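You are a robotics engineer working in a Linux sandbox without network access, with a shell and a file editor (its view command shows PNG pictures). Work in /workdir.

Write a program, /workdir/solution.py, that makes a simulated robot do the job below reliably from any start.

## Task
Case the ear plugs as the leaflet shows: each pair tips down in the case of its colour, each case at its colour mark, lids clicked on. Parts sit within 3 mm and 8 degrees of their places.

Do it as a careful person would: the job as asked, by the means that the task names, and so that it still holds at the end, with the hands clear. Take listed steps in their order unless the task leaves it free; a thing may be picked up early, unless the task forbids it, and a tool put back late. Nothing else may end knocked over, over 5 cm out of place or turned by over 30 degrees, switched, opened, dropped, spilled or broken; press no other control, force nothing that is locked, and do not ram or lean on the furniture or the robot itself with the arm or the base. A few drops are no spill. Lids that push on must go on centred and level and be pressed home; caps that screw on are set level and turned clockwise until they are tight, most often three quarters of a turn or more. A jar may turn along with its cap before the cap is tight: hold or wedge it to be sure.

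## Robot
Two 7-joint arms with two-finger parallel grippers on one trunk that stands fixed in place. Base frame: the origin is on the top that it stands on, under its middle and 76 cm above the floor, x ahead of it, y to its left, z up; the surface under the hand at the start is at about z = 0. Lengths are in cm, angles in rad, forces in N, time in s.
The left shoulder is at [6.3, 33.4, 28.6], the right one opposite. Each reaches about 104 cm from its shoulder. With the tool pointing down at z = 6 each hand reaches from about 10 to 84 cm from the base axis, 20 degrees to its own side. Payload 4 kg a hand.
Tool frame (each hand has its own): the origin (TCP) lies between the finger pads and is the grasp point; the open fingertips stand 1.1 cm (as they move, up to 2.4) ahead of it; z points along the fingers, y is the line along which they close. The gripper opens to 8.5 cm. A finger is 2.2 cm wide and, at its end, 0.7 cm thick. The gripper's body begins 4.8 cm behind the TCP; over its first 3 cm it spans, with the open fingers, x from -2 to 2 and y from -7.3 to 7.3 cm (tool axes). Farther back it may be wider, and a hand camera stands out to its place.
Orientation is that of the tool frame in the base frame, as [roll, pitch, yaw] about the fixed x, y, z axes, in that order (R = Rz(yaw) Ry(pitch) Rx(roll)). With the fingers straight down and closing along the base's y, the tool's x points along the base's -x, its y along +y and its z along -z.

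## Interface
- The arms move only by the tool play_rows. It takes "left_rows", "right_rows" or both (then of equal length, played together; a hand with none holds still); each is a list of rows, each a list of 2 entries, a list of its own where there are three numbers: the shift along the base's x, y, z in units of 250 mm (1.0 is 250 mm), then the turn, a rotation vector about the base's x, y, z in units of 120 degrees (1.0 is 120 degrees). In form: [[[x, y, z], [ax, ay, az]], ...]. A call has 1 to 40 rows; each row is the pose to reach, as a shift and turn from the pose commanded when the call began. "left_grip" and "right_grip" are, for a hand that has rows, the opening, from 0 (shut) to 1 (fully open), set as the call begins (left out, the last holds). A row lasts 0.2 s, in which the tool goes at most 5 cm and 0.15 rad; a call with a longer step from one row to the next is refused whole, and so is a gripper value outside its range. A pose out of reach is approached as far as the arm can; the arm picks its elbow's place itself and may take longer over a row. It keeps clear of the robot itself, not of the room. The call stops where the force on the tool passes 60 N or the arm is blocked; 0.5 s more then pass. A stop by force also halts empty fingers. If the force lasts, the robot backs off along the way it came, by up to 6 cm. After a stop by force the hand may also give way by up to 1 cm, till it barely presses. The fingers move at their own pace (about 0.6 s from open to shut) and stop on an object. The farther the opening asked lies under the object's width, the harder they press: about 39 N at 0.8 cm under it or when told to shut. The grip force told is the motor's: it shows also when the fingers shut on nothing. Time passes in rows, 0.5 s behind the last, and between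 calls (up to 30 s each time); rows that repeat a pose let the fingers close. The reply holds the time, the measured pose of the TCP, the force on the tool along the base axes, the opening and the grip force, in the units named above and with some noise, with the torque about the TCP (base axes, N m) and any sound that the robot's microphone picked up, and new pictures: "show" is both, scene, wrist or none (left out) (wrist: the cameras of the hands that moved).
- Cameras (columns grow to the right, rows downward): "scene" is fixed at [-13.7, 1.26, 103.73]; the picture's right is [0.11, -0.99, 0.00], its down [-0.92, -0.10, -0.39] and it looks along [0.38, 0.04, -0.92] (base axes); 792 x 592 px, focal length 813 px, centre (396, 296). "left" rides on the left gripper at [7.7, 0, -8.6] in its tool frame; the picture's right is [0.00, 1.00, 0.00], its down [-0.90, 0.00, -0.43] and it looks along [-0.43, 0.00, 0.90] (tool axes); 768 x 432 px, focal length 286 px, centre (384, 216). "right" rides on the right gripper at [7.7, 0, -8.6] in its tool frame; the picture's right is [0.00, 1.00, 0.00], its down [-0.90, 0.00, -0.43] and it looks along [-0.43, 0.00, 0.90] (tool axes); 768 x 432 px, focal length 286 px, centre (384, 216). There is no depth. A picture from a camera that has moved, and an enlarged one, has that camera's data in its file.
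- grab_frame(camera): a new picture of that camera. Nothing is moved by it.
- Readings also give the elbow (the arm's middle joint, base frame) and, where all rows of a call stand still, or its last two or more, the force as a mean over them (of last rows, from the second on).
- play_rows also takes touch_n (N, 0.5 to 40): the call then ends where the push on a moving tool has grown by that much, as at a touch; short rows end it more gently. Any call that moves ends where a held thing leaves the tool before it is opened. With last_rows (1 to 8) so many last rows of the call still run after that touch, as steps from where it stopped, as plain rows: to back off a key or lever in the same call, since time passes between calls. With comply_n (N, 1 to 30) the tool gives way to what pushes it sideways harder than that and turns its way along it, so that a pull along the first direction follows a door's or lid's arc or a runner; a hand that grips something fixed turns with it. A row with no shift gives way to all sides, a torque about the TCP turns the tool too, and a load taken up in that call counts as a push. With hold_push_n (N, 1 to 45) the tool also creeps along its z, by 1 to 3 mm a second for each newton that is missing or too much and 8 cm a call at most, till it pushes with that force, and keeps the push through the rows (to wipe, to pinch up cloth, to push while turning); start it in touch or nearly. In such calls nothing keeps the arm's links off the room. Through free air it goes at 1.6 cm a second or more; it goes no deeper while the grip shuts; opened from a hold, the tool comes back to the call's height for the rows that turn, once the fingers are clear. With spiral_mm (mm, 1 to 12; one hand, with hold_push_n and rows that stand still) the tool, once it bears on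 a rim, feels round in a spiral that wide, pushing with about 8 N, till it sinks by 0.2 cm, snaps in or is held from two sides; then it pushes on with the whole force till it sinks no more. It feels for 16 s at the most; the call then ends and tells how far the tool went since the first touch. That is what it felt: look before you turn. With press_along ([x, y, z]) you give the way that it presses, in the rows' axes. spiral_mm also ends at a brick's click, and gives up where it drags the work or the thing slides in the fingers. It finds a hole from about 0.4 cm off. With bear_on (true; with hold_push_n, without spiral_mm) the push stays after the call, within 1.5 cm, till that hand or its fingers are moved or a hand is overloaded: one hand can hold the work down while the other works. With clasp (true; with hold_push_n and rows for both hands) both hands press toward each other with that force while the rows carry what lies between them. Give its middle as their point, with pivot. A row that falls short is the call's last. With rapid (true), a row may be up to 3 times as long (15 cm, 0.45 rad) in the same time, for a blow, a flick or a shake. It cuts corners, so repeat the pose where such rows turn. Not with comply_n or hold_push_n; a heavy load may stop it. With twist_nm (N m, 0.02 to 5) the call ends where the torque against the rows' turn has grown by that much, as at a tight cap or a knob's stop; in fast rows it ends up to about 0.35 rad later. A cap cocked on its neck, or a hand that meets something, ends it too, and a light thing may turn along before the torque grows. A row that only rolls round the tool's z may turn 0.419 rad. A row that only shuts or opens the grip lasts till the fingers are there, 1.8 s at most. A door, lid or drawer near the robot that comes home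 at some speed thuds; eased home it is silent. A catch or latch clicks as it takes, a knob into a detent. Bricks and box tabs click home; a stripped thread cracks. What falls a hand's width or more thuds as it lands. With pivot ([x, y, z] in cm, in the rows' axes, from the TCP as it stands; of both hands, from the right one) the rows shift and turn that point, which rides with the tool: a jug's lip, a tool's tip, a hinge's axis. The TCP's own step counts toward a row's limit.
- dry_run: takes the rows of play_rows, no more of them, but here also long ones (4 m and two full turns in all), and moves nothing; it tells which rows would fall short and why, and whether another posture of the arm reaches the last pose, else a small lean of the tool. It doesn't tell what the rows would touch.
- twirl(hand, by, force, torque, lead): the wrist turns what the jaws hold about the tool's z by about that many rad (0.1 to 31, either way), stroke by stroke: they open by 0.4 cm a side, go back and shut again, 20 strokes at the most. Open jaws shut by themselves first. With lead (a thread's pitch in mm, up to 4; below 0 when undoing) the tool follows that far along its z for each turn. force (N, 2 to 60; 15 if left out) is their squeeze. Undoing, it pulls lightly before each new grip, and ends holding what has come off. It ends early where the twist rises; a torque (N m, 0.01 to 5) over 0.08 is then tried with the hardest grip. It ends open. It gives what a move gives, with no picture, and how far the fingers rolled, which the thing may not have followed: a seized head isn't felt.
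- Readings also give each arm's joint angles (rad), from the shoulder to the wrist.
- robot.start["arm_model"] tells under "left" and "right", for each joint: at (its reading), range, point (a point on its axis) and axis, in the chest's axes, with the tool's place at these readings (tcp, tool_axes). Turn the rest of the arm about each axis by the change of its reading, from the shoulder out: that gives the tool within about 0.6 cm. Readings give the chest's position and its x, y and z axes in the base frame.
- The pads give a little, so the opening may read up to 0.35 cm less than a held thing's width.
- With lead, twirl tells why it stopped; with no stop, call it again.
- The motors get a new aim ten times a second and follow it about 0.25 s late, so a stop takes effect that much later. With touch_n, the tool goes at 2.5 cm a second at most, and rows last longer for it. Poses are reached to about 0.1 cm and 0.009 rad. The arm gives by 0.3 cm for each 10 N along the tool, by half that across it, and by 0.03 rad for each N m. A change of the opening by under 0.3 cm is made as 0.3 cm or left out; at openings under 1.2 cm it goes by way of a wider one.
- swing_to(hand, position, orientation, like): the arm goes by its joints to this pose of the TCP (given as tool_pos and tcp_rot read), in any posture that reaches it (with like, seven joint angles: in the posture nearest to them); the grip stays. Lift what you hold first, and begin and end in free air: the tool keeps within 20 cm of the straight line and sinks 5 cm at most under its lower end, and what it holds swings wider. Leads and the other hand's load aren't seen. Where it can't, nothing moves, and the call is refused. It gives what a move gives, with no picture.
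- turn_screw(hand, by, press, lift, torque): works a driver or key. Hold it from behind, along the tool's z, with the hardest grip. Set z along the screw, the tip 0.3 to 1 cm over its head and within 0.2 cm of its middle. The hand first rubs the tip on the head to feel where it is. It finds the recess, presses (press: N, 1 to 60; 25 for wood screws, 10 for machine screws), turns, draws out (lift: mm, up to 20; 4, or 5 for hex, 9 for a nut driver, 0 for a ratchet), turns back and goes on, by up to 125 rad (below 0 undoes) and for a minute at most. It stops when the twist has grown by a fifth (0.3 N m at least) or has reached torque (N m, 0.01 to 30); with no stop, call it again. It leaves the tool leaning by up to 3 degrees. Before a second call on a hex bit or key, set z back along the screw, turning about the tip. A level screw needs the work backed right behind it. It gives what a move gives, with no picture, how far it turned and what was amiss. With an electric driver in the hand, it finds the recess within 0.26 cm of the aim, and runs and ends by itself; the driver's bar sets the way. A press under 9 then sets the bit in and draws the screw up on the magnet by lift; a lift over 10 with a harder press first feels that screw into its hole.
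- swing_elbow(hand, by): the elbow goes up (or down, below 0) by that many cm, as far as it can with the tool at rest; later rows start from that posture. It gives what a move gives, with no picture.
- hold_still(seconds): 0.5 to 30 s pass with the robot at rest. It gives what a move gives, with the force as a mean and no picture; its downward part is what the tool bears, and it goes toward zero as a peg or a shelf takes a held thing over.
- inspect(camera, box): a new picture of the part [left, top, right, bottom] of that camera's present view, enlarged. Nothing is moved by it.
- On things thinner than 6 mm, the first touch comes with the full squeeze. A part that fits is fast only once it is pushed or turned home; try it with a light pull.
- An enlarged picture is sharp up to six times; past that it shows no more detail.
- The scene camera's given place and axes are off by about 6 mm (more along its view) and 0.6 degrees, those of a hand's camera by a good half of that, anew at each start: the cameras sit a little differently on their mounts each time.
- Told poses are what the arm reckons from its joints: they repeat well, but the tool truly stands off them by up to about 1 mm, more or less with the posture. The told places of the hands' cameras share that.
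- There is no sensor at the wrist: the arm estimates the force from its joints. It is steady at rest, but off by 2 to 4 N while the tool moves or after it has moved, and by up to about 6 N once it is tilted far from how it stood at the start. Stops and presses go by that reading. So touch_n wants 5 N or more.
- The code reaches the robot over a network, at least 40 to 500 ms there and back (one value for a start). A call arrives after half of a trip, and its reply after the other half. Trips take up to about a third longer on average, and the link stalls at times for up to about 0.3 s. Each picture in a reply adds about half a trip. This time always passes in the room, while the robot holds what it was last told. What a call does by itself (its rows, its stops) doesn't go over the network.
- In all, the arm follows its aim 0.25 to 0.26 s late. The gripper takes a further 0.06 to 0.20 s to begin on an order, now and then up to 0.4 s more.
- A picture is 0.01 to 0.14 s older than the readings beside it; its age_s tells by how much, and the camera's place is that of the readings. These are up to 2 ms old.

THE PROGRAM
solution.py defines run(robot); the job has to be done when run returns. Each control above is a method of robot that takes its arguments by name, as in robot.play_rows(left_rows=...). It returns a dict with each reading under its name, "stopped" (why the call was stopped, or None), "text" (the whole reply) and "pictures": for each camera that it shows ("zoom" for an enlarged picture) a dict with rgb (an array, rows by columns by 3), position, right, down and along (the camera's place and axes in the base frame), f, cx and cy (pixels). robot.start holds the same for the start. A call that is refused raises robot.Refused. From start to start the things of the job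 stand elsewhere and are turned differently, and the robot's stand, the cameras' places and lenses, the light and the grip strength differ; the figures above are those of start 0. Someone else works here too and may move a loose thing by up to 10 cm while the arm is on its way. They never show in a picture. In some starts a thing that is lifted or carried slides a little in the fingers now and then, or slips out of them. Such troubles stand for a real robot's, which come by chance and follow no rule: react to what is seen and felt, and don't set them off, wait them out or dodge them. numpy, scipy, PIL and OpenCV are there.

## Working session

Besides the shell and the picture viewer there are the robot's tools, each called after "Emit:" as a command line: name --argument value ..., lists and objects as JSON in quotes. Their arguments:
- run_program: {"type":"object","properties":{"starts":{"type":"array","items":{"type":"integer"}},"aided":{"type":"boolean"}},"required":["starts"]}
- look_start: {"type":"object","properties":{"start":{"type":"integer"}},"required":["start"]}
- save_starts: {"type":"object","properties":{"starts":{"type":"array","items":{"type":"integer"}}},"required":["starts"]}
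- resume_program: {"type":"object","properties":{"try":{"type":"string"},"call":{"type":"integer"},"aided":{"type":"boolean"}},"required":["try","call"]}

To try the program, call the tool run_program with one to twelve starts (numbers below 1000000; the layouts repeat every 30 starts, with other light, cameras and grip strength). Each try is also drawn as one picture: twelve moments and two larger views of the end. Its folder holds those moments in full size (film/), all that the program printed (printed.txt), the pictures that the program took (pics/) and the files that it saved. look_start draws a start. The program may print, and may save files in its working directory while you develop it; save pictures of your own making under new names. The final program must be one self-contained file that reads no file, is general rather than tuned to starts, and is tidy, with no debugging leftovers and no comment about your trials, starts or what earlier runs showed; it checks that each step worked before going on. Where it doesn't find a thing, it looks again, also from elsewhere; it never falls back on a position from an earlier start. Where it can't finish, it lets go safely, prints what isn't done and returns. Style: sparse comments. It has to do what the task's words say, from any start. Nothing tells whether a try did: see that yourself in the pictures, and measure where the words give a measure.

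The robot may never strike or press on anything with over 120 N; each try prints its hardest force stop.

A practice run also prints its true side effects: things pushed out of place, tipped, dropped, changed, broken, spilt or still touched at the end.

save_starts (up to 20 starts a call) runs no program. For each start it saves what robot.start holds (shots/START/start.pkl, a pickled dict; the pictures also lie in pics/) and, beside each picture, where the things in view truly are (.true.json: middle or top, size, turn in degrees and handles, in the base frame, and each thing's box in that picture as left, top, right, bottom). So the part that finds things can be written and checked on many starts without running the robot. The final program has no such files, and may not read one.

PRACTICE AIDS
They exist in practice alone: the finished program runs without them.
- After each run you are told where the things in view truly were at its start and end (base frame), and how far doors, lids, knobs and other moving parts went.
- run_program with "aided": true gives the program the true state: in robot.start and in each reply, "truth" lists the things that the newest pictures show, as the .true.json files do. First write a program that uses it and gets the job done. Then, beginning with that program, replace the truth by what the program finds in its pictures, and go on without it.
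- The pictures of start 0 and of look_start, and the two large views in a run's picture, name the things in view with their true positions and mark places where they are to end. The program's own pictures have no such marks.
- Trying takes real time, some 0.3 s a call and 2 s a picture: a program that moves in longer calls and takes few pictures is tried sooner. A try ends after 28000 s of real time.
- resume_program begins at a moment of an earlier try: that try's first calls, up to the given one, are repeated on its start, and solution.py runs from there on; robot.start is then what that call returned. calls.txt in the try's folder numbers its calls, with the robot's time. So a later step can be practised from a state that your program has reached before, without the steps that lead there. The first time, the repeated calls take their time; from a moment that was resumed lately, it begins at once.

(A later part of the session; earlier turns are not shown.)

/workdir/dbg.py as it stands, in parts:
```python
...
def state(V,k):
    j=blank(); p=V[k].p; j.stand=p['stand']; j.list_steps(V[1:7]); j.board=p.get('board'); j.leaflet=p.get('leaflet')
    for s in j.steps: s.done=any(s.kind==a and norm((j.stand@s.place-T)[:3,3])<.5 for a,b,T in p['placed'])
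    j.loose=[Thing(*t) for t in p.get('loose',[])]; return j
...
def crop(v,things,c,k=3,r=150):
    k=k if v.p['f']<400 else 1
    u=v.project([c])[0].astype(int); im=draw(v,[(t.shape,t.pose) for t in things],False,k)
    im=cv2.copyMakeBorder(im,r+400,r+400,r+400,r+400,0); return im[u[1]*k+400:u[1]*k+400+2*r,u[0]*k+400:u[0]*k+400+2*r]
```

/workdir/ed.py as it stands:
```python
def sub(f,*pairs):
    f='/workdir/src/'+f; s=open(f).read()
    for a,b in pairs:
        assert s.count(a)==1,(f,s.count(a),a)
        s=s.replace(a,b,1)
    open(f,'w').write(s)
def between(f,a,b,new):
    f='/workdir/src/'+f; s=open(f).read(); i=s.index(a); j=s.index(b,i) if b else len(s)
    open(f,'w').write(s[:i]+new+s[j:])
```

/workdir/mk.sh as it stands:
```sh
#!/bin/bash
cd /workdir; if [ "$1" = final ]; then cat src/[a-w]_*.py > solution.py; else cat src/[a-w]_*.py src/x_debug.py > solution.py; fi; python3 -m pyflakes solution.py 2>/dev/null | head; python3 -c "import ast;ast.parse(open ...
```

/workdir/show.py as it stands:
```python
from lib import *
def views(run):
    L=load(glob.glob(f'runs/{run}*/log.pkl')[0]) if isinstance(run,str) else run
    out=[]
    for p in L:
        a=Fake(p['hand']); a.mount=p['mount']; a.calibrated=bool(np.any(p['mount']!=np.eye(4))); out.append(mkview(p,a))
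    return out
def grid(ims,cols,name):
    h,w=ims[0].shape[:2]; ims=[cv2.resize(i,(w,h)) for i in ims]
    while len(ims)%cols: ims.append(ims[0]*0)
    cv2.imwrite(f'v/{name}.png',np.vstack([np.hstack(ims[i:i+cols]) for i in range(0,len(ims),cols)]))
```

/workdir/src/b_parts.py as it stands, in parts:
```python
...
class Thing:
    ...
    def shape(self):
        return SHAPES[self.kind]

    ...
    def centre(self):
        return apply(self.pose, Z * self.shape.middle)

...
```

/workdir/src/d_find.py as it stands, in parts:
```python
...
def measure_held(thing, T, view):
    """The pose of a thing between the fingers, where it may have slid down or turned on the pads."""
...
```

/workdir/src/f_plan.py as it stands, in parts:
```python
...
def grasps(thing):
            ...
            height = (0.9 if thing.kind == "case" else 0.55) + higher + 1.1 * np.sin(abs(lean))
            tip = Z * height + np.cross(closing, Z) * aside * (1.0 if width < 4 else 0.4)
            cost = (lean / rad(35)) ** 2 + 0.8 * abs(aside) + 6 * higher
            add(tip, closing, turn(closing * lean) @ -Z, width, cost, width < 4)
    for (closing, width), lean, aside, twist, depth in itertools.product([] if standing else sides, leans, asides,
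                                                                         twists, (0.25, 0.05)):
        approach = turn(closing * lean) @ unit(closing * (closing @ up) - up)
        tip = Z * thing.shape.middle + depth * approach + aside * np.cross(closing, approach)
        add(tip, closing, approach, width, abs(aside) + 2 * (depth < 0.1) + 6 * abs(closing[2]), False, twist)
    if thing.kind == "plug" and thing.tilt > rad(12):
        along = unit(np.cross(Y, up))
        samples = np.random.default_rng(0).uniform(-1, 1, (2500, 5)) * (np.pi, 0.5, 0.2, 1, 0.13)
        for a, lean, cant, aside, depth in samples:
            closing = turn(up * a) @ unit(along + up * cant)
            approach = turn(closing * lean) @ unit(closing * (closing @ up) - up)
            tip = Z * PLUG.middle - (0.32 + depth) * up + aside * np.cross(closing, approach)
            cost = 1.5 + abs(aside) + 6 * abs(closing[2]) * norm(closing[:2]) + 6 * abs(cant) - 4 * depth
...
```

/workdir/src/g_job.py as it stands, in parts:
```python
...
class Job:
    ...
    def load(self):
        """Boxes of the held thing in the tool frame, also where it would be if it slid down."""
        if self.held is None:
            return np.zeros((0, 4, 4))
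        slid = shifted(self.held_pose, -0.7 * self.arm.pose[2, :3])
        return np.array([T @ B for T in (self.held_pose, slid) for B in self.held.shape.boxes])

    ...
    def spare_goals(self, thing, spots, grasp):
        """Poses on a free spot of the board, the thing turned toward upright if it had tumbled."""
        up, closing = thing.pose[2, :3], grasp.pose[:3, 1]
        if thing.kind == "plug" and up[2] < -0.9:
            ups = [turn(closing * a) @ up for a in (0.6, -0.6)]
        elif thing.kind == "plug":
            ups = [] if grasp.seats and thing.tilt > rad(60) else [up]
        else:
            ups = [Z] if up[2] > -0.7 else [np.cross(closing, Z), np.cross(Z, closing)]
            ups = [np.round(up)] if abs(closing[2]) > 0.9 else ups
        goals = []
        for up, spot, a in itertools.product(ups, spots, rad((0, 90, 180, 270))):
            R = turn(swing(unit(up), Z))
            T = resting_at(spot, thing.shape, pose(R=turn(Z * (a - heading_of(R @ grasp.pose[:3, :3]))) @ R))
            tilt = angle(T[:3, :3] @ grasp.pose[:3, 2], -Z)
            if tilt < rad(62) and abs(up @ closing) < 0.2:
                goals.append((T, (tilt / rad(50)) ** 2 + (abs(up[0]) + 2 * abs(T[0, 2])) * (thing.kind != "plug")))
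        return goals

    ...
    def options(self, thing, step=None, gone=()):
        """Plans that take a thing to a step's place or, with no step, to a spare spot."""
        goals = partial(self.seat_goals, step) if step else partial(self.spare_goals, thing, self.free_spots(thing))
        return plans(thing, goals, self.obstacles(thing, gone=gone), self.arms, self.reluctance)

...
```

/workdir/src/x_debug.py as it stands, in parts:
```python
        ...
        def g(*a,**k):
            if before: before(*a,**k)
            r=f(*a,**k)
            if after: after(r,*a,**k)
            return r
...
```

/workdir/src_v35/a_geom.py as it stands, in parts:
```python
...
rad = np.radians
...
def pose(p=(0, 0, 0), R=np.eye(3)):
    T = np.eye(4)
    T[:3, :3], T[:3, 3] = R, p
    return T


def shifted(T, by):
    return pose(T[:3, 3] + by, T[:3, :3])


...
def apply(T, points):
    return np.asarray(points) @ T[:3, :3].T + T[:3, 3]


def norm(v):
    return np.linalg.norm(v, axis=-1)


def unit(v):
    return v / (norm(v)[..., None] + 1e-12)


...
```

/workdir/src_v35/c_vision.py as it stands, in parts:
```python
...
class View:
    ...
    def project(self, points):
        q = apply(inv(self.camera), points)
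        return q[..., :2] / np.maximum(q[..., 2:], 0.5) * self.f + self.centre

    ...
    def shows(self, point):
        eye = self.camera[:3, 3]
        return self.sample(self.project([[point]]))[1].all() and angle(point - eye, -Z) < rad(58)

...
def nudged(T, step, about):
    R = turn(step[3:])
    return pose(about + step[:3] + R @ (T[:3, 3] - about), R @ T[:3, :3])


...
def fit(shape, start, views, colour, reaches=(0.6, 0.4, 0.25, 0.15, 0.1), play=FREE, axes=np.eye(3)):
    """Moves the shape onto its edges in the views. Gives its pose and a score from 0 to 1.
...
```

Emit:
run_program --starts '[59,170,172,175,178]' --aided true

```text
start 59: the program ran to its end; ended at 1056 s after 881 calls; force stops 0; side effects: none; picture: runs/047_start59/film.png
truly, at the start (base frame, cm): sample case middle [22.3, 26.6, 2.1], turned -177.0 degrees; sample ear plug middle [30.0, -27.1, 2.4], turned -178.0 degrees; sample ear plug middle [34.9, -16.4, 2.4], turned 95.0 degrees; sample case middle [34.7, 19.5, 2.1], turned -98.0 degrees; sample ear plug middle [26.3, -16.3, 2.4], turned 106.0 degrees; sample ear plug middle [38.3, -32.4, 2.4], turned 60.0 degrees; sample case middle [36.9, 33.0, 2.1], turned -121.0 degrees; sample ear plug middle [24.2, -30.6, 2.4], turned -165.0 degrees; sample ear plug middle [32.7, -23.2, 2.6], turned -90.0 degrees; sample case middle [28.0, 17.5, 2.1], turned 114.0 degrees; sample ear plug middle [19.5, -25.3, 1.5], turned -158.0 degrees; sample ear plug middle [32.7, -27.4, 2.6], turned -90.0 degrees; sample case lid middle [40.3, 13.2, 2.1], turned -86.0 degrees; sample case lid middle [40.3, 4.4, 2.1], turned -96.0 degrees; sample case lid middle [40.3, -4.4, 2.1], turned -87.0 degrees; sample case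 lid middle [40.3, -13.2, 2.1], turned -92.0 degrees
truly, at the end (base frame, cm): sample case middle [30.6, 9.2, 3.5], turned -90.0 degrees; sample ear plug middle [30.6, 10.4, 4.4], turned 96.0 degrees; sample ear plug middle [30.6, 8.1, 4.4], turned -25.0 degrees; sample case middle [30.5, 3.1, 3.5], turned -90.0 degrees; sample ear plug middle [30.5, 2.0, 4.4], turned 108.0 degrees; sample ear plug middle [30.6, 4.3, 4.4], turned 88.0 degrees; sample case middle [30.5, -3.1, 3.5], turned -90.0 degrees; sample ear plug middle [30.5, -1.9, 4.4], turned -165.0 degrees; sample ear plug middle [30.5, -4.2, 4.4], turned -80.0 degrees; sample case middle [30.5, -9.3, 3.5], turned 90.0 degrees; sample ear plug middle [30.6, -8.1, 4.4], turned -161.0 degrees; sample ear plug middle [30.6, -10.5, 4.4], turned -1.0 degrees; sample case lid middle [30.6, 3.1, 5.4], turned -90.0 degrees; sample case lid middle [30.6, 9.2, 5.4], turned -90.0 degrees; sample case lid middle [30.5, -9.3, 5.3], turned -90.0 degrees; sample case lid middle [30.5, -3.1, 5.4], turned -90.0 degrees
teal plug: injected
teal plug: injected
teal plug: injected
white plug: injected
teal lid: injected
All done.

start 170: the program ran to its end; ended at 3025 s after 2549 calls; force stops 0; side effects: none; picture: runs/047_start170/film.png
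truly, at the start (base frame, cm): sample case middle [20.2, 28.5, 2.1], turned 9.0 degrees; sample ear plug middle [16.5, -33.3, 2.4], turned -9.0 degrees; sample ear plug middle [27.7, -24.0, 2.6], turned -90.0 degrees; sample case middle [28.0, 12.5, 2.1], turned -146.0 degrees; sample ear plug middle [17.4, -20.9, 2.4], turned 160.0 degrees; sample ear plug middle [26.6, -40.7, 1.5], turned -134.0 degrees; sample case middle [32.4, 25.2, 2.1], turned 150.0 degrees; sample ear plug middle [18.9, -39.7, 2.4], turned 46.0 degrees; sample ear plug middle [27.7, -28.2, 2.6], turned -90.0 degrees; sample case middle [14.6, 17.1, 1.7], turned -90.0 degrees; sample ear plug middle [21.3, -28.2, 2.6], turned -90.0 degrees; sample ear plug middle [30.7, -32.0, 2.4], turned 9.0 degrees; sample case lid middle [35.3, 8.2, 2.1], turned -86.0 degrees; sample case lid middle [35.3, -0.6, 2.1], turned -96.0 degrees; sample case lid middle [37.1, -10.8, 2.1], turned 8.0 degrees; sample case lid middle [35.3, -18.2, 2.1], turned -92.0 degrees
truly, at the end (base frame, cm): sample case middle [25.5, 4.3, 3.5], turned 90.0 degrees; sample ear plug middle [25.4, 5.4, 4.4], turned 51.0 degrees; sample ear plug middle [25.4, 3.1, 4.4], turned -89.0 degrees; sample case middle [25.5, -1.9, 3.5], turned -90.0 degrees; sample ear plug middle [25.5, -0.7, 4.4], turned 161.0 degrees; sample ear plug middle [25.4, -3.0, 4.4], turned -41.0 degrees; sample case middle [25.5, -8.1, 3.5], turned 90.0 degrees; sample ear plug middle [25.5, -9.3, 4.4], turned -82.0 degrees; sample case middle [25.5, -14.2, 3.5], turned 90.0 degrees; sample ear plug middle [25.5, -15.4, 4.4], turned 15.0 degrees; sample ear plug middle [25.5, -13.1, 4.4], turned -93.0 degrees; sample case lid middle [25.5, 4.3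, 5.3], turned -90.0 degrees; sample case lid middle [40.8, 1.4, 2.0], turned -90.0 degrees; sample case lid middle [25.5, -8.1, 5.3], turned -90.0 degrees; sample case lid middle [25.5, -1.9, 5.3], turned -90.0 degrees; sample stand middle [24.3, -5.0, 2.0], turned -90.0 degrees
teal plug: injected
purple plug: injected
purple plug: the purple plug can't be got at
white plug: injected
red lid: injected
white lid: the clear lid isn't where it seemed to be
white lid: the clear lid isn't where it seemed to be
white lid: the clear lid isn't where it seemed to be
white lid: the clear lid isn't where it seemed to be
white lid: the clear lid wasn't caught
white lid: the clear lid wasn't caught
white lid: the clear lid wasn't caught
white lid: the clear lid isn't where it seemed to be
white lid: the clear lid isn't where it seemed to be
white lid: the clear lid wasn't caught
white lid: the clear lid isn't where it seemed to be
white lid: the clear lid isn't where it seemed to be
Stopped: too many failures.
Not done: white lid

start 172: the program ran to its end; ended at 1179 s after 1006 calls; force stops 0; side effects: none; picture: runs/047_start172/film.png
truly, at the start (base frame, cm): sample case middle [26.3, 28.5, 2.1], turned -84.0 degrees; sample ear plug middle [22.3, -26.9, 2.4], turned -139.0 degrees; sample ear plug middle [38.5, -18.8, 2.4], turned -44.0 degrees; sample case middle [34.7, 19.5, 2.1], turned -98.0 degrees; sample ear plug middle [23.5, -17.0, 2.4], turned -63.0 degrees; sample ear plug middle [34.7, -35.6, 1.5], turned -65.0 degrees; sample case middle [32.6, 29.1, 2.1], turned 21.0 degrees; sample ear plug middle [30.8, -29.7, 2.4], turned -78.0 degrees; sample ear plug middle [36.9, -22.8, 2.4], turned 8.0 degrees; sample case middle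 [21.1, 23.7, 2.1], turned 88.0 degrees; sample ear plug middle [21.9, -24.0, 2.4], turned 6.0 degrees; sample ear plug middle [38.7, -26.2, 2.4], turned -24.0 degrees; sample case lid middle [40.3, 13.2, 2.1], turned -86.0 degrees; sample case lid middle [40.3, 4.4, 2.1], turned -96.0 degrees; sample case lid middle [41.1, -5.6, 2.1], turned -64.0 degrees; sample case lid middle [43.5, -13.6, 2.1], turned 90.0 degrees
truly, at the end (base frame, cm): sample case middle [30.6, 9.4, 3.5], turned -90.0 degrees; sample ear plug middle [30.5, 10.5, 4.4], turned -135.0 degrees; sample ear plug middle [30.5, 8.2, 4.4], turned -47.0 degrees; sample case middle [30.5, 3.1, 3.5], turned -90.0 degrees; sample ear plug middle [30.5, 4.2, 4.4], turned 23.0 degrees; sample ear plug middle [30.5, 1.9, 4.4], turned -103.0 degrees; sample case middle [30.6, -3.0, 3.5], turned 90.0 degrees; sample ear plug middle [30.5, -4.2, 4.4], turned -73.0 degrees; sample ear plug middle [30.5, -1.9, 4.4], turned 16.0 degrees; sample case middle [30.5, -9.3, 3.5], turned 90.0 degrees; sample ear plug middle [30.5, -8.2, 4.4], turned 14.0 degrees; sample ear plug middle [30.5, -10.5, 4.4], turned -53.0 degrees; sample case lid middle [30.5, -9.3, 5.4], turned -90.0 degrees; sample case lid middle [30.6, 9.4, 5.3], turned -90.0 degrees; sample case lid middle [30.5, 3.1, 5.3], turned -90.0 degrees; sample case lid middle [30.6, -3.0, 5.3], turned 90.0 degrees
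red case: injected
red plug: injected
red plug: injected
teal plug: injected
teal plug: injected
white plug: the left arm didn't get there: stopped in row 4 (left hand): the held thing left the tool; the commanded pose is now the measured one
red lid: injected
All done.

start 175: the program ran to its end; ended at 854 s after 768 calls; force stops 0; side effects: none; picture: runs/047_start175/film.png
truly, at the start (base frame, cm): sample case middle [17.6, 29.0, 2.1], turned 4.0 degrees; sample ear plug middle [14.1, -33.4, 1.5], turned 86.0 degrees; sample ear plug middle [32.3, -25.9, 2.4], turned -87.0 degrees; sample case middle [28.7, 16.3, 2.1], turned 82.0 degrees; sample ear plug middle [18.1, -24.2, 2.4], turned 37.0 degrees; sample ear plug middle [24.3, -37.9, 2.4], turned 79.0 degrees; sample case middle [29.4, 26.5, 2.1], turned -133.0 degrees; sample ear plug middle [21.8, -41.3, 1.5], turned 149.0 degrees; sample ear plug middle [27.7, -28.2, 2.6], turned -90.0 degrees; sample case middle [17.9, 17.1, 2.1], turned -82.0 degrees; sample ear plug middle [17.8, -28.0, 2.4], turned -102.0 degrees; sample ear plug middle [24.1, -34.6, 2.4], turned 172.0 degrees; sample case lid middle [35.8, 12.7, 2.1], turned -91.0 degrees; sample case lid middle [36.7, 4.8, 2.1], turned 86.0 degrees; sample case lid middle [35.3, -9.4, 2.1], turned -87.0 degrees; sample case lid middle [36.7, -19.1, 2.1], turned 125.0 degrees
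truly, at the end (base frame, cm): sample case middle [25.5, 4.3, 3.5], turned 90.0 degrees; sample ear plug middle [25.5, 3.2, 4.4], turned -14.0 degrees; sample ear plug middle [25.5, 5.5, 4.4], turned -85.0 degrees; sample case middle [25.5, -1.9, 3.5], turned 90.0 degrees; sample ear plug middle [25.5, -0.8, 4.4], turned 130.0 degrees; sample ear plug middle [25.5, -3.1, 4.4], turned 162.0 degrees; sample case middle [25.5, -8.1, 3.5], turned -90.0 degrees; sample ear plug middle [25.5, -7.0, 4.4], turned 133.0 degrees; sample ear plug middle [25.5, -9.3, 4.4], turned -101.0 degrees; sample case middle [25.5, -14.3, 3.5], turned -90.0 degrees; sample ear plug middle [25.5, -13.1, 4.4], turned 106.0 degrees; sample ear plug middle [25.4, -15.4, 4.4], turned -106.0 degrees; sample case lid middle [25.5, -1.9, 5.3], turned -90.0 degrees; sample case lid middle [25.4, -14.3, 5.4], turned 90.0 degrees; sample case lid middle [25.5, -8.1, 5.3], turned -90.0 degrees; sample case lid middle [25.5, 4.3, 5.3], turned 90.0 degrees
teal plug: injected
white plug: the left arm didn't get there: stopped in row 3 (left hand): the held thing left the tool; the commanded pose is now the measured one
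teal lid: injected
All done.

start 178: the program ran to its end; ended at 1857 s after 1651 calls; force stops 0; side effects: none; picture: runs/047_start178/film.png
truly, at the start (base frame, cm): sample case middle [22.6, 35.6, 1.9], turned -25.0 degrees; sample ear plug middle [18.2, -25.0, 2.4], turned -107.0 degrees; sample ear plug middle [31.8, -20.7, 2.4], turned -147.0 degrees; sample case middle [33.0, 22.2, 2.1], turned 175.0 degrees; sample ear plug middle [18.4, -17.8, 2.4], turned -54.0 degrees; sample ear plug middle [27.0, -36.5, 0.6], turned -173.0 degrees; sample case middle [30.9, 32.5, 2.1], turned 106.0 degrees; sample ear plug middle [17.0, -35.7, 1.5], turned -165.0 degrees; sample ear plug middle [27.7, -23.2, 2.6], turned -90.0 degrees; sample case middle [14.2, 21.8, 1.7], turned 88.0 degrees; sample ear plug middle [21.3, -23.2, 2.6], turned -90.0 degrees; sample ear plug middle [33.6, -26.9, 2.4], turned 158.0 degrees; sample case lid middle [35.3, 13.2, 2.1], turned -86.0 degrees; sample case lid middle [35.3, 4.4, 2.1], turned -96.0 degrees; sample case lid middle [35.3, -4.4, 2.1], turned -87.0 degrees; sample case lid middle [35.3, -13.2, 2.1], turned -92.0 degrees
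truly, at the end (base frame, cm): sample case middle [25.6, 9.3, 3.5], turned -90.0 degrees; sample ear plug middle [25.6, 8.2, 4.4], turned -64.0 degrees; sample ear plug middle [25.6, 10.5, 4.4], turned 17.0 degrees; sample case middle [25.6, 3.1, 3.5], turned 90.0 degrees; sample ear plug middle [25.6, 4.3, 4.4], turned -138.0 degrees; sample ear plug middle [25.6, 2.0, 4.4], turned 43.0 degrees; sample case middle [25.5, -3.1, 3.5], turned 90.0 degrees; sample ear plug middle [25.5, -2.0, 4.4], turned 117.0 degrees; sample ear plug middle [25.5, -4.3, 4.4], turned -91.0 degrees; sample case middle [25.5, -9.3, 3.5], turned 90.0 degrees; sample case lid middle [25.6, 3.1, 5.3], turned -90.0 degrees; sample case lid middle [25.5, -3.1, 5.4], turned -90.0 degrees; sample case lid middle [30.4, 4.5, 2.5], turned -95.0 degrees; sample case lid middle [25.6, 9.3, 5.4], turned -90.0 degrees; demonstration ear block middle [21.5, 48.4, 2.1], turned -90.0 degrees; sampler leaflet middle [51.0, 13.5, 13.3], turned -90.0 degrees
red plug: the left arm didn't get there: stopped in row 4 (left hand): the held thing left the tool; the commanded pose is now the measured one
red plug: the left arm didn't get there: stopped in row 6 (left hand): the held thing left the tool; the commanded pose is now the measured one
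red plug: injected
red plug: injected
red lid: injected
purple lid: the clear lid doesn't go home
white lid: the clear lid can't be got at
white lid: the clear lid can't be got at
white lid: the clear lid can't be got at
white lid: the clear lid can't be got at
white lid: the clear lid can't be got at
white lid: the clear lid can't be got at
white lid: the clear lid can't be got at
white lid: the clear lid can't be got at
white lid: the clear lid can't be got at
white lid: the clear lid can't be got at
white lid: the clear lid can't be got at
Stopped: too many failures.
Not done: white lid
```

```bash
cd /workdir; sed -n '/== white lid/,$p' runs/047_start170/out.txt | grep -v "cal \|stand " | head -24 | cut -c1-160; echo; sed -n '/== red lid/,$p' runs/047_start178/out.txt | grep "INJ\|seen\|FAIL\|==\|home" | head -24 | cut -c1-150; cat > t27.py <<'E'
from dbg import *
rows=[]
for run,c0,c in (('047_start170',1500,(40.8,1.4,2)),('047_start178',1200,(30.4,4.5,2.5))):
    L=load(f'runs/{run}/log.pkl'); V=views(L); c=np.array(c); ims=[]
    for i,v in enumerate(V):
        if L[i]['call']>c0 and L[i]['name']=='survey' and v.shows(c) and norm(v.project([c])[0]-[384,216])<200 and len(ims)<4:
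            j=state(V,i); ims.append(crop(v,[t for t in j.loose if t.kind=='lid'],c,2,150))
            tr=[t for t in L[i]['truth'] if norm(np.array(t['centre'])-c)<1]
    print(run,[(t['centre'],t['tilt'],t['yaw']) for t in tr],[(t.centre.round(1),round(np.degrees(t.tilt)),round(t.score,2)) for t in j.loose])
    rows.append(np.hstack(ims))
cv2.imwrite('v/a.png',np.vstack(rows))
E
python3 t27.py
```

```text
[862 969s] == white lid
[865 969s]   plan right ASIDE cost 0.9 open 6.9 at [17.9 -9.1  1.9] head 0>-0 lean 2>20
[870 976s]   seen clear lid [17.77 -8.86  2.95] tilt 20 sc 0.29 | err [-7.73 -0.76 -2.35] ttilt 0 dyaw -89.6
[870 976s]   FAIL the clear lid isn't where it seemed to be w 6.93
[898 1013s] stock  leaflet [17. 14.]
[927 1051s] stock  leaflet [17.1 13.9]
[959 1092s] stock  leaflet [17. 14.]
[985 1131s] stock cl0.48 leaflet [17.1 13.9]
[988 1131s]   plan right ASIDE cost 3.1 open 6.9 at [21.3 41.5  0.9] head -91>-90 lean 17>0
[992 1138s]   seen clear lid [21.15 42.59  3.91] tilt 43 sc 0.25 | err [-4.35 38.29 -1.39] ttilt 0 dyaw -88.9
[992 1138s]   FAIL the clear lid isn't where it seemed to be w 6.93
[1017 1158s] stock cl0.47 leaflet [17.1 13.9]
[1049 1200s] stock  leaflet [17. 14.]
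[1078 1238s] stock cl0.50 leaflet [17.1 13.9]
[1109 1279s] stock  leaflet [17. 14.]
[1138 1319s] stock cl0.46 leaflet [17.1 13.9]
[1147 1343s]     . dry_run [None] ['left hand would fall short: row 8, 9, 10, 11 (row 8: joint 4 at its end (1 is at the shoulder); short by 7.6 cm and 0.367 ra
[1150 1343s]     . dry_run [None] ['left hand would fall short: row 8, 9, 10 (row 8: joint 4 at its end (1 is at the shoulder); short by 2.8 cm and 0.14 rad; an
[1153 1343s]     . dry_run [None] ['left hand would fall short: row 8, 9, 10, 11 (row 8: joint 4 at its end (1 is at the shoulder); short by 21.7 cm and 0.227 r
[1156 1343s]     . dry_run [None] ['left hand would fall short: row 8, 9, 10, 11 (row 8: joint 4 at its end (1 is at the shoulder); short by 15.6 cm and 0.157 r
[1159 1343s]     . dry_run [None] ['left hand would fall short: row 8, 9, 10, 11 (row 8: joint 4 at its end (1 is at the shoulder); short by 7.6 cm and 0.384 ra
[1162 1343s]     . dry_run [None] ['left hand would fall short: row 8, 9, 10 (row 8: joint 4 at its end (1 is at the shoulder); short by 3.8 cm and 0.192 rad; a
[1165 1343s]     . dry_run [None] ['left hand would fall short: row 8, 9, 10, 11 (row 8: joint 4 at its end (1 is at the shoulder); short by 16.8 cm and 0.175 r
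[1168 1343s]     . dry_run [None] ['left hand would fall short: row 8, 9, 10, 11 (row 8: joint 4 at its end (1 is at the shoulder); short by 9.9 cm and 0.105 ra

[1026 1253s] == red lid
[1059 1282s]   seen clear lid [35.19 -4.52  2.19] tilt 0 sc 0.94 | err [-0.11 -0.12  0.09] ttilt 0 dyaw -0.2
[1066 1290s]   INJECT at [29.5  3.5 10. ]
[1069 1294s]   FAIL injected w 0.0
[1134 1364s]   seen clear lid [ 35.26 -13.17   2.12] tilt 0 sc 0.75 | err [-0.04  0.03  0.02] ttilt 0 dyaw -0.0
[1147 1380s]   home True 0.06 off [0.04 0.02]
[1154 1391s] == teal lid
[1163 1396s]   seen clear lid [35.25 13.23  2.13] tilt 0 sc 0.91 | err [-0.05  0.03  0.03] ttilt 0 dyaw 0.1
[1178 1414s]   home True 0.10 off [0.06 0.05]
[1185 1426s] == purple lid
[1194 1430s]   seen clear lid [35.36  4.46  2.09] tilt 0 sc 0.93 | err [-0.04  0.06 -0.01] ttilt 0 dyaw -0.2
[1207 1444s]   home False 3.79 off [0.15 0.16]
[1213 1447s]   stand unseen 0.44
[1215 1450s]   home False 3.76 off [-0.17 -0.02]
[1221 1453s]   stand unseen 0.44
[1223 1456s]   home False 3.77 off [0.   0.02]
[1224 1457s]   FAIL the clear lid doesn't go home w 3.2
[1314 1545s]   seen clear lid [35.31  3.19  2.05] tilt 0 sc 0.94 | err [ 0.01 -0.01 -0.05] ttilt 0 dyaw 0.5
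[1327 1561s]   home True 0.07 off [-0.03  0.03]
[1334 1572s] == white lid
[1334 1572s]   FAIL the clear lid can't be got at w 0.0
[1361 1594s]   FAIL the clear lid can't be got at w 8.51
[1386 1614s]   FAIL the clear lid can't be got at w 8.51
[1462 1694s]   FAIL the clear lid can't be got at w 8.48bash: 10769 Killed                     python3 t27.py
```

View /workdir/v/a.png

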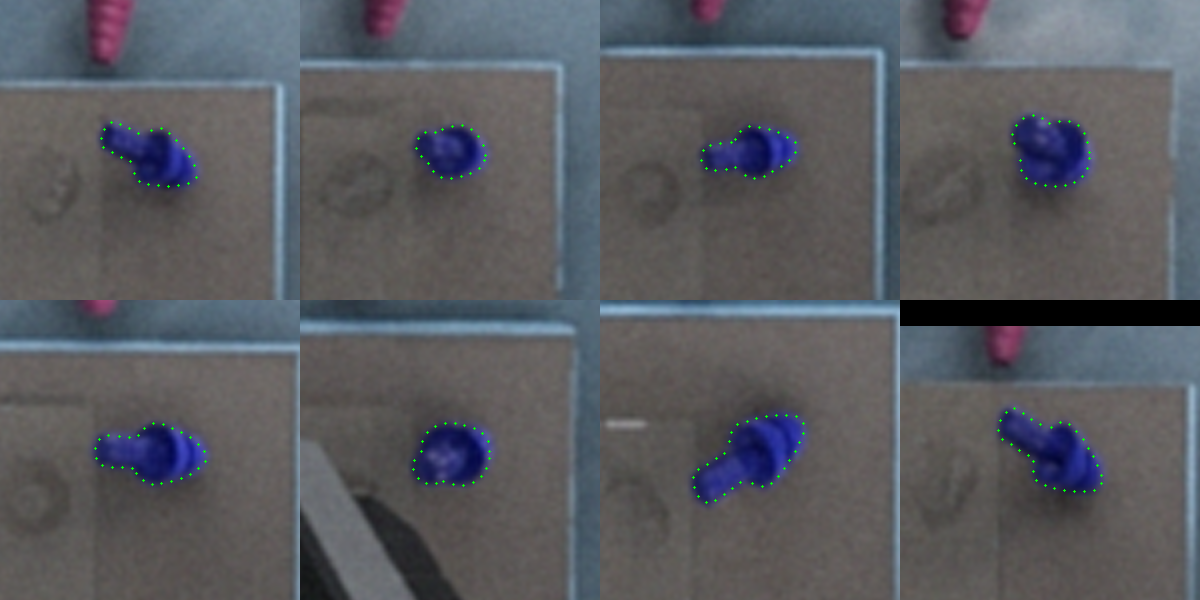

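```bash
cd /workdir; cat show.py | head -40; cat > t27.py <<'E'
from dbg import *
rows=[]
for run,c0,c in (('047_start170',985,(40.8,1.4,2)),('047_start178',1334,(30.4,4.5,2.5))):
    L=load(f'runs/{run}/log.pkl'); L=L[:7]+[p for p in L if c0<p['call']<c0+66]; V=views(L); c=np.array(c); ims=[]
    for i,v in enumerate(V):
        if L[i]['call']>c0 and L[i]['name']=='survey' and v.shows(c) and norm(v.project([c])[0]-[384,216])<230 and len(ims)<4:
            j=state(V,i); ims.append(crop(v,[t for t in j.loose if t.kind=='lid'],c,2,150))
            tr=[t for t in L[i]['truth'] if norm(np.array(t['centre'])-c)<1]
    print(run,[(t['centre'],t['tilt'],t['yaw']) for t in tr],[(t.centre.round(1),round(np.degrees(t.tilt)),round(t.score,2)) for t in j.loose])
    rows.append(np.hstack(ims+[ims[0]*0]*(4-len(ims))))
cv2.imwrite('v/a.png',np.vstack(rows))
E
python3 t27.py
```

```text
from lib import *
def views(run):
    L=load(glob.glob(f'runs/{run}*/log.pkl')[0]) if isinstance(run,str) else run
    out=[]
    for p in L:
        a=Fake(p['hand']); a.mount=p['mount']; a.calibrated=bool(np.any(p['mount']!=np.eye(4))); out.append(mkview(p,a))
    return out
def grid(ims,cols,name):
    h,w=ims[0].shape[:2]; ims=[cv2.resize(i,(w,h)) for i in ims]
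    while len(ims)%cols: ims.append(ims[0]*0)
    cv2.imwrite(f'v/{name}.png',np.vstack([np.hstack(ims[i:i+cols]) for i in range(0,len(ims),cols)]))
047_start170 [([40.8, 1.4, 2.0], 60, -90.0)] []
047_start178 [([30.4, 4.5, 2.5], 90, -95.0)] [(array([30.3,  4.5,  2.5]), 89, 0.45)]
```

View /workdir/v/a.png

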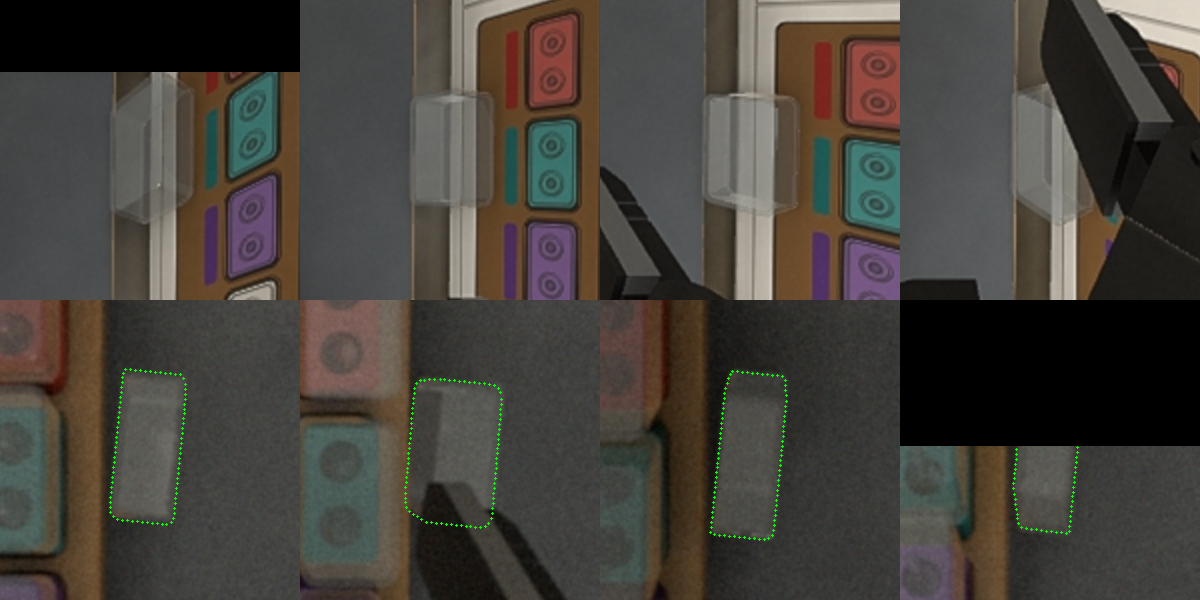

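```bash
cd /workdir; python3 - <<'E'
from ed import *
sub('g_job.py',('''            ups = [np.round(up)] if abs(closing[2]) > 0.9 else ups
''','''            ups += [] if as_it_lies[2] > 0 else [as_it_lies]
'''),('''        up, closing = thing.pose[2, :3], grasp.pose[:3, 1]
''','''        up, closing = thing.pose[2, :3], grasp.pose[:3, 1]
        as_it_lies = np.sign(up) * (abs(up) == abs(up).max())
'''),('''                goals.append((T, (tilt / rad(50)) ** 2 + (abs(up[0]) + 2 * abs(T[0, 2])) * (thing.kind != "plug")))
''','''                awkward = 0 if thing.kind == "plug" else abs(up[0]) + 2 * abs(T[0, 2]) + 6 * (up is as_it_lies)
                goals.append((T, (tilt / rad(50)) ** 2 + awkward))
'''))
sub('f_plan.py',(' + 6 * abs(closing[2]), False, twist)',', False, twist)'))
E
./mk.sh; sed -n '/^\[1194/,/^\[1224/p' runs/047_start178/out.txt | cut -c1-150; cat > t28.py <<'E'
from dbg import *
L=load('runs/047_start178/log.pkl'); L=L[:7]+[p for p in L if 1340<p['call']<1350]; V=views(L)
j=state(V,7); j.surveys={a:1 for a in j.arms}; j.arm=j.arms[1]; j.arms[0].fence=j.stand[1,3]-32
th=j.loose[0]
for k in range(3):
    o=sorted(j.options(th),key=lambda p:p.cost); p=o[0]
    print(len(o),round(p.cost,1),p.arm.name,p.grasp.width,p.goal[:3,2:].T.round(1).tolist()); th.pose=p.goal
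E
python3 t28.py
```

```text
1728 solution.py
[1194 1430s]   seen clear lid [35.36  4.46  2.09] tilt 0 sc 0.93 | err [-0.04  0.06 -0.01] ttilt 0 dyaw -0.2
[1198 1435s]   shut 3.2 [1.0, -1.3, -1.2]
[1203 1440s]   held clear lid [17.71 -3.16  8.6 ] tilt 29 sc 0.80 | err [ 0.01 -0.06  1.  ] ttilt 0 dyaw -0.5 moved [-0.02  0.44 -0.11] w 3.2
[1204 1440s]   stand [-0.01  0.04] 0.93
[1207 1444s]     . play_rows [[1.3, -0.9, 1.0]] ["stopped in row 3 (right hand): the force on the tool changed by as much as was asked; the commanded 
[1207 1444s]   lower short 3.79 off [0.15 0.16] stand [24.26  0.03]
[1207 1444s]   home False 3.79 off [0.15 0.16]
[1212 1447s]   held clear lid [17.74 -3.14  8.8 ] tilt 0 sc 0.42 | err [0.04 0.46 1.  ] ttilt 29 dyaw 0.4 moved [0.01 0.   0.08] w 3.2
[1213 1447s]   stand unseen 0.44
[1215 1450s]     . play_rows [[1.0, -1.2, 1.2]] ["stopped in row 3 (right hand): the force on the tool changed by as much as was asked; the commanded 
[1215 1450s]   lower short 3.76 off [-0.17 -0.02] stand [24.26  0.03]
[1215 1450s]   home False 3.76 off [-0.17 -0.02]
[1220 1453s]   held clear lid [17.84 -3.11  8.85] tilt 0 sc 0.43 | err [0.04 0.39 1.05] ttilt 29 dyaw 0.2 moved [ 0.02  0.   -0.03] w 3.2
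[1221 1453s]   stand unseen 0.44
[1223 1456s]     . play_rows [[-0.5, -1.2, 0.5]] ["stopped in row 2 (right hand): the force on the tool changed by as much as was asked; the commanded
[1223 1456s]   lower short 3.77 off [0.   0.02] stand [24.26  0.03]
[1223 1456s]   home False 3.77 off [0.   0.02]
[1224 1457s]   FAIL the clear lid doesn't go home w 3.2
292 6.6 left 5.4 [[-0.0, -1.0, 0.0], [28.5, 22.1, 2.5]]
784 4.5 right 5.4 [[0.0, 0.0, 1.0], [28.5, 20.9, 0.9]]
132 0.6 left 3.2 [[0.0, 0.0, 1.0], [28.5, 20.9, 0.9]]
```

```bash
cd /workdir; cat > t29.py <<'E'
from dbg import *
import glob
def old(thing,T,view): return measure_held(thing,T,view)
def new(thing, T, view):
    closing = view.tool[:3, 1]
    up = unit(Z - closing * closing[2])
    axes = np.c_[np.cross(closing, up), closing, up]
    centre = apply(T, Z * thing.shape.middle)
    reaches = (0.4, 0.25, 0.15, 0.1, 0.07)
    best = None
    for slide in (0, 0.5, 1):
        found = fit(thing.shape, shifted(T, -up * slide), [view], thing.colour, reaches,
                    (0.003, 0.05, 0.5, 1e-4, 1e-3, 1e-4), axes)
        best = found if best is None or found[1] > max(0.4, best[1] + 0.05) else best
    if best[1] < 0.7 and thing.kind != "plug":
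        for a in (0, 0.25, -0.25, 0.6, -0.6):
            start = nudged(best[0] if a == 0 else T, np.r_[0, 0, 0, closing * a], centre + up * 0.5)
            found = fit(thing.shape, start, [view], thing.colour, (0.6, *reaches),
                        (0.3, 0.05, 0.5, 1e-4, 0.2, 1e-4), axes)
            best = found if found[1] > best[1] + 0.12 else best
    return best[0]
NAMES={'case':'sample case','plug':'sample ear plug','lid':'sample case lid'}
n=0
for f in sorted(glob.glob('runs/04[2567]*/log.pkl')):
    L=[p for p in load(f) if p['name']=='check_hold' and p['held']]
    for p,v in zip(L,views(L)):
        k,c,H=p['held']; T=p['tool']@H; th=Thing(k,c,T); ts=[t for t in p['truth'] if t['name']==NAMES[k]]
        if not ts: continue
        t=min(ts,key=lambda t:norm(th.centre-t['centre'])); n+=1
        a,b=(Thing(k,c,g(th,T,v)) for g in (old,new)); ea,eb=a.centre-t['centre'],b.centre-t['centre']
        if norm(a.centre-b.centre)>.05 or norm(eb)>.5: print(f[5:-8],p['call'],k,'prior',(th.centre-t['centre']).round(1),'old',ea.round(2),round(np.degrees(a.tilt)),'new',eb.round(2),round(np.degrees(b.tilt)),'true',t['tilt'])
print(n)
E
timeout 570 python3 t29.py
```

```text
045_start23 950 plug prior [-0.  -0.2 -0.1] old [-0.   -0.25 -0.51] 0 new [-0.   -0.25 -0.51] 0 true 0
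046_start27 417 plug prior [-0.1 -0.8 -0.2] old [-0.07 -0.82 -0.32] 29 new [-0.07 -0.82 -0.32] 29 true 119
046_start27 425 plug prior [-0.  -0.6 -0.7] old [-0.01 -0.58 -0.64] 0 new [-0.01 -0.58 -0.64] 0 true 91
046_start27 608 plug prior [ 0.  -0.7 -0.1] old [ 0.01 -0.74 -0.64] 29 new [ 0.01 -0.74 -0.64] 29 true 117
046_start27 867 plug prior [-0.  -0.1 -0.1] old [-0.04 -0.07  0.56] 0 new [-0.04 -0.07  0.56] 0 true 2
047_start178 1203 lid prior [0.  0.1 1.3] old [ 0.01 -0.06  1.  ] 29 new [-0.01  0.06 -0.01] 0 true 0
047_start178 1212 lid prior [0.  0.5 0.9] old [0.04 0.46 1.  ] 0 new [0.04 0.46 1.  ] 0 true 29
047_start178 1220 lid prior [0.  0.4 1.1] old [0.04 0.39 1.05] 0 new [0.04 0.39 1.05] 0 true 29
047_start178 1227 lid prior [0.  0.5 1. ] old [0.04 0.46 1.01] 0 new [0.04 0.46 1.01] 0 true 29
047_start178 1233 lid prior [0.  0.4 1. ] old [0.03 0.43 1.  ] 0 new [0.03 0.43 1.  ] 0 true 29
047_start178 1242 lid prior [0.1 0.4 1. ] old [0.02 0.45 1.01] 1 new [0.02 0.45 1.01] 1 true 29
047_start178 1248 lid prior [-0.   0.4  1. ] old [-0.03  0.44  1.02] 0 new [-0.03  0.44  1.02] 0 true 29
365
```

```bash
cd /workdir; python3 - <<'E'
from ed import *
between('d_find.py','    best, slid = (fit(','    if best[1] < 0.7 and thing.kind != "plug":','''    best, *slid = (fit(thing.shape, shifted(T, -up * slide), [view], thing.colour, reaches,
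                       (0.003, 0.05, 0.5, 1e-4, 1e-3, 1e-4), axes) for slide in (0, 0.5, 1))
    for found in slid:
        best = found if found[1] > max(0.4, best[1] + 0.05) else best
''')
E
./mk.sh final; awk 'length>120' solution.py; cp solution.py final_v48.py; rm -rf runs/*/pics; grep -n "open(\|pickle\|truth\|print(" solution.py
```

```text
1627 solution.py
1488:                return arm.clicked or print(f"The {step.case} lid is pressed down, but no click was heard.")
1593:                print(f"{step.case} {step.kind}: {failure}")
1623:        print(f"Stopped: {failure}.")
1627:    print("Not done: " + (", ".join(undone) or "everything") if undone or not job.steps else "All done.")
```

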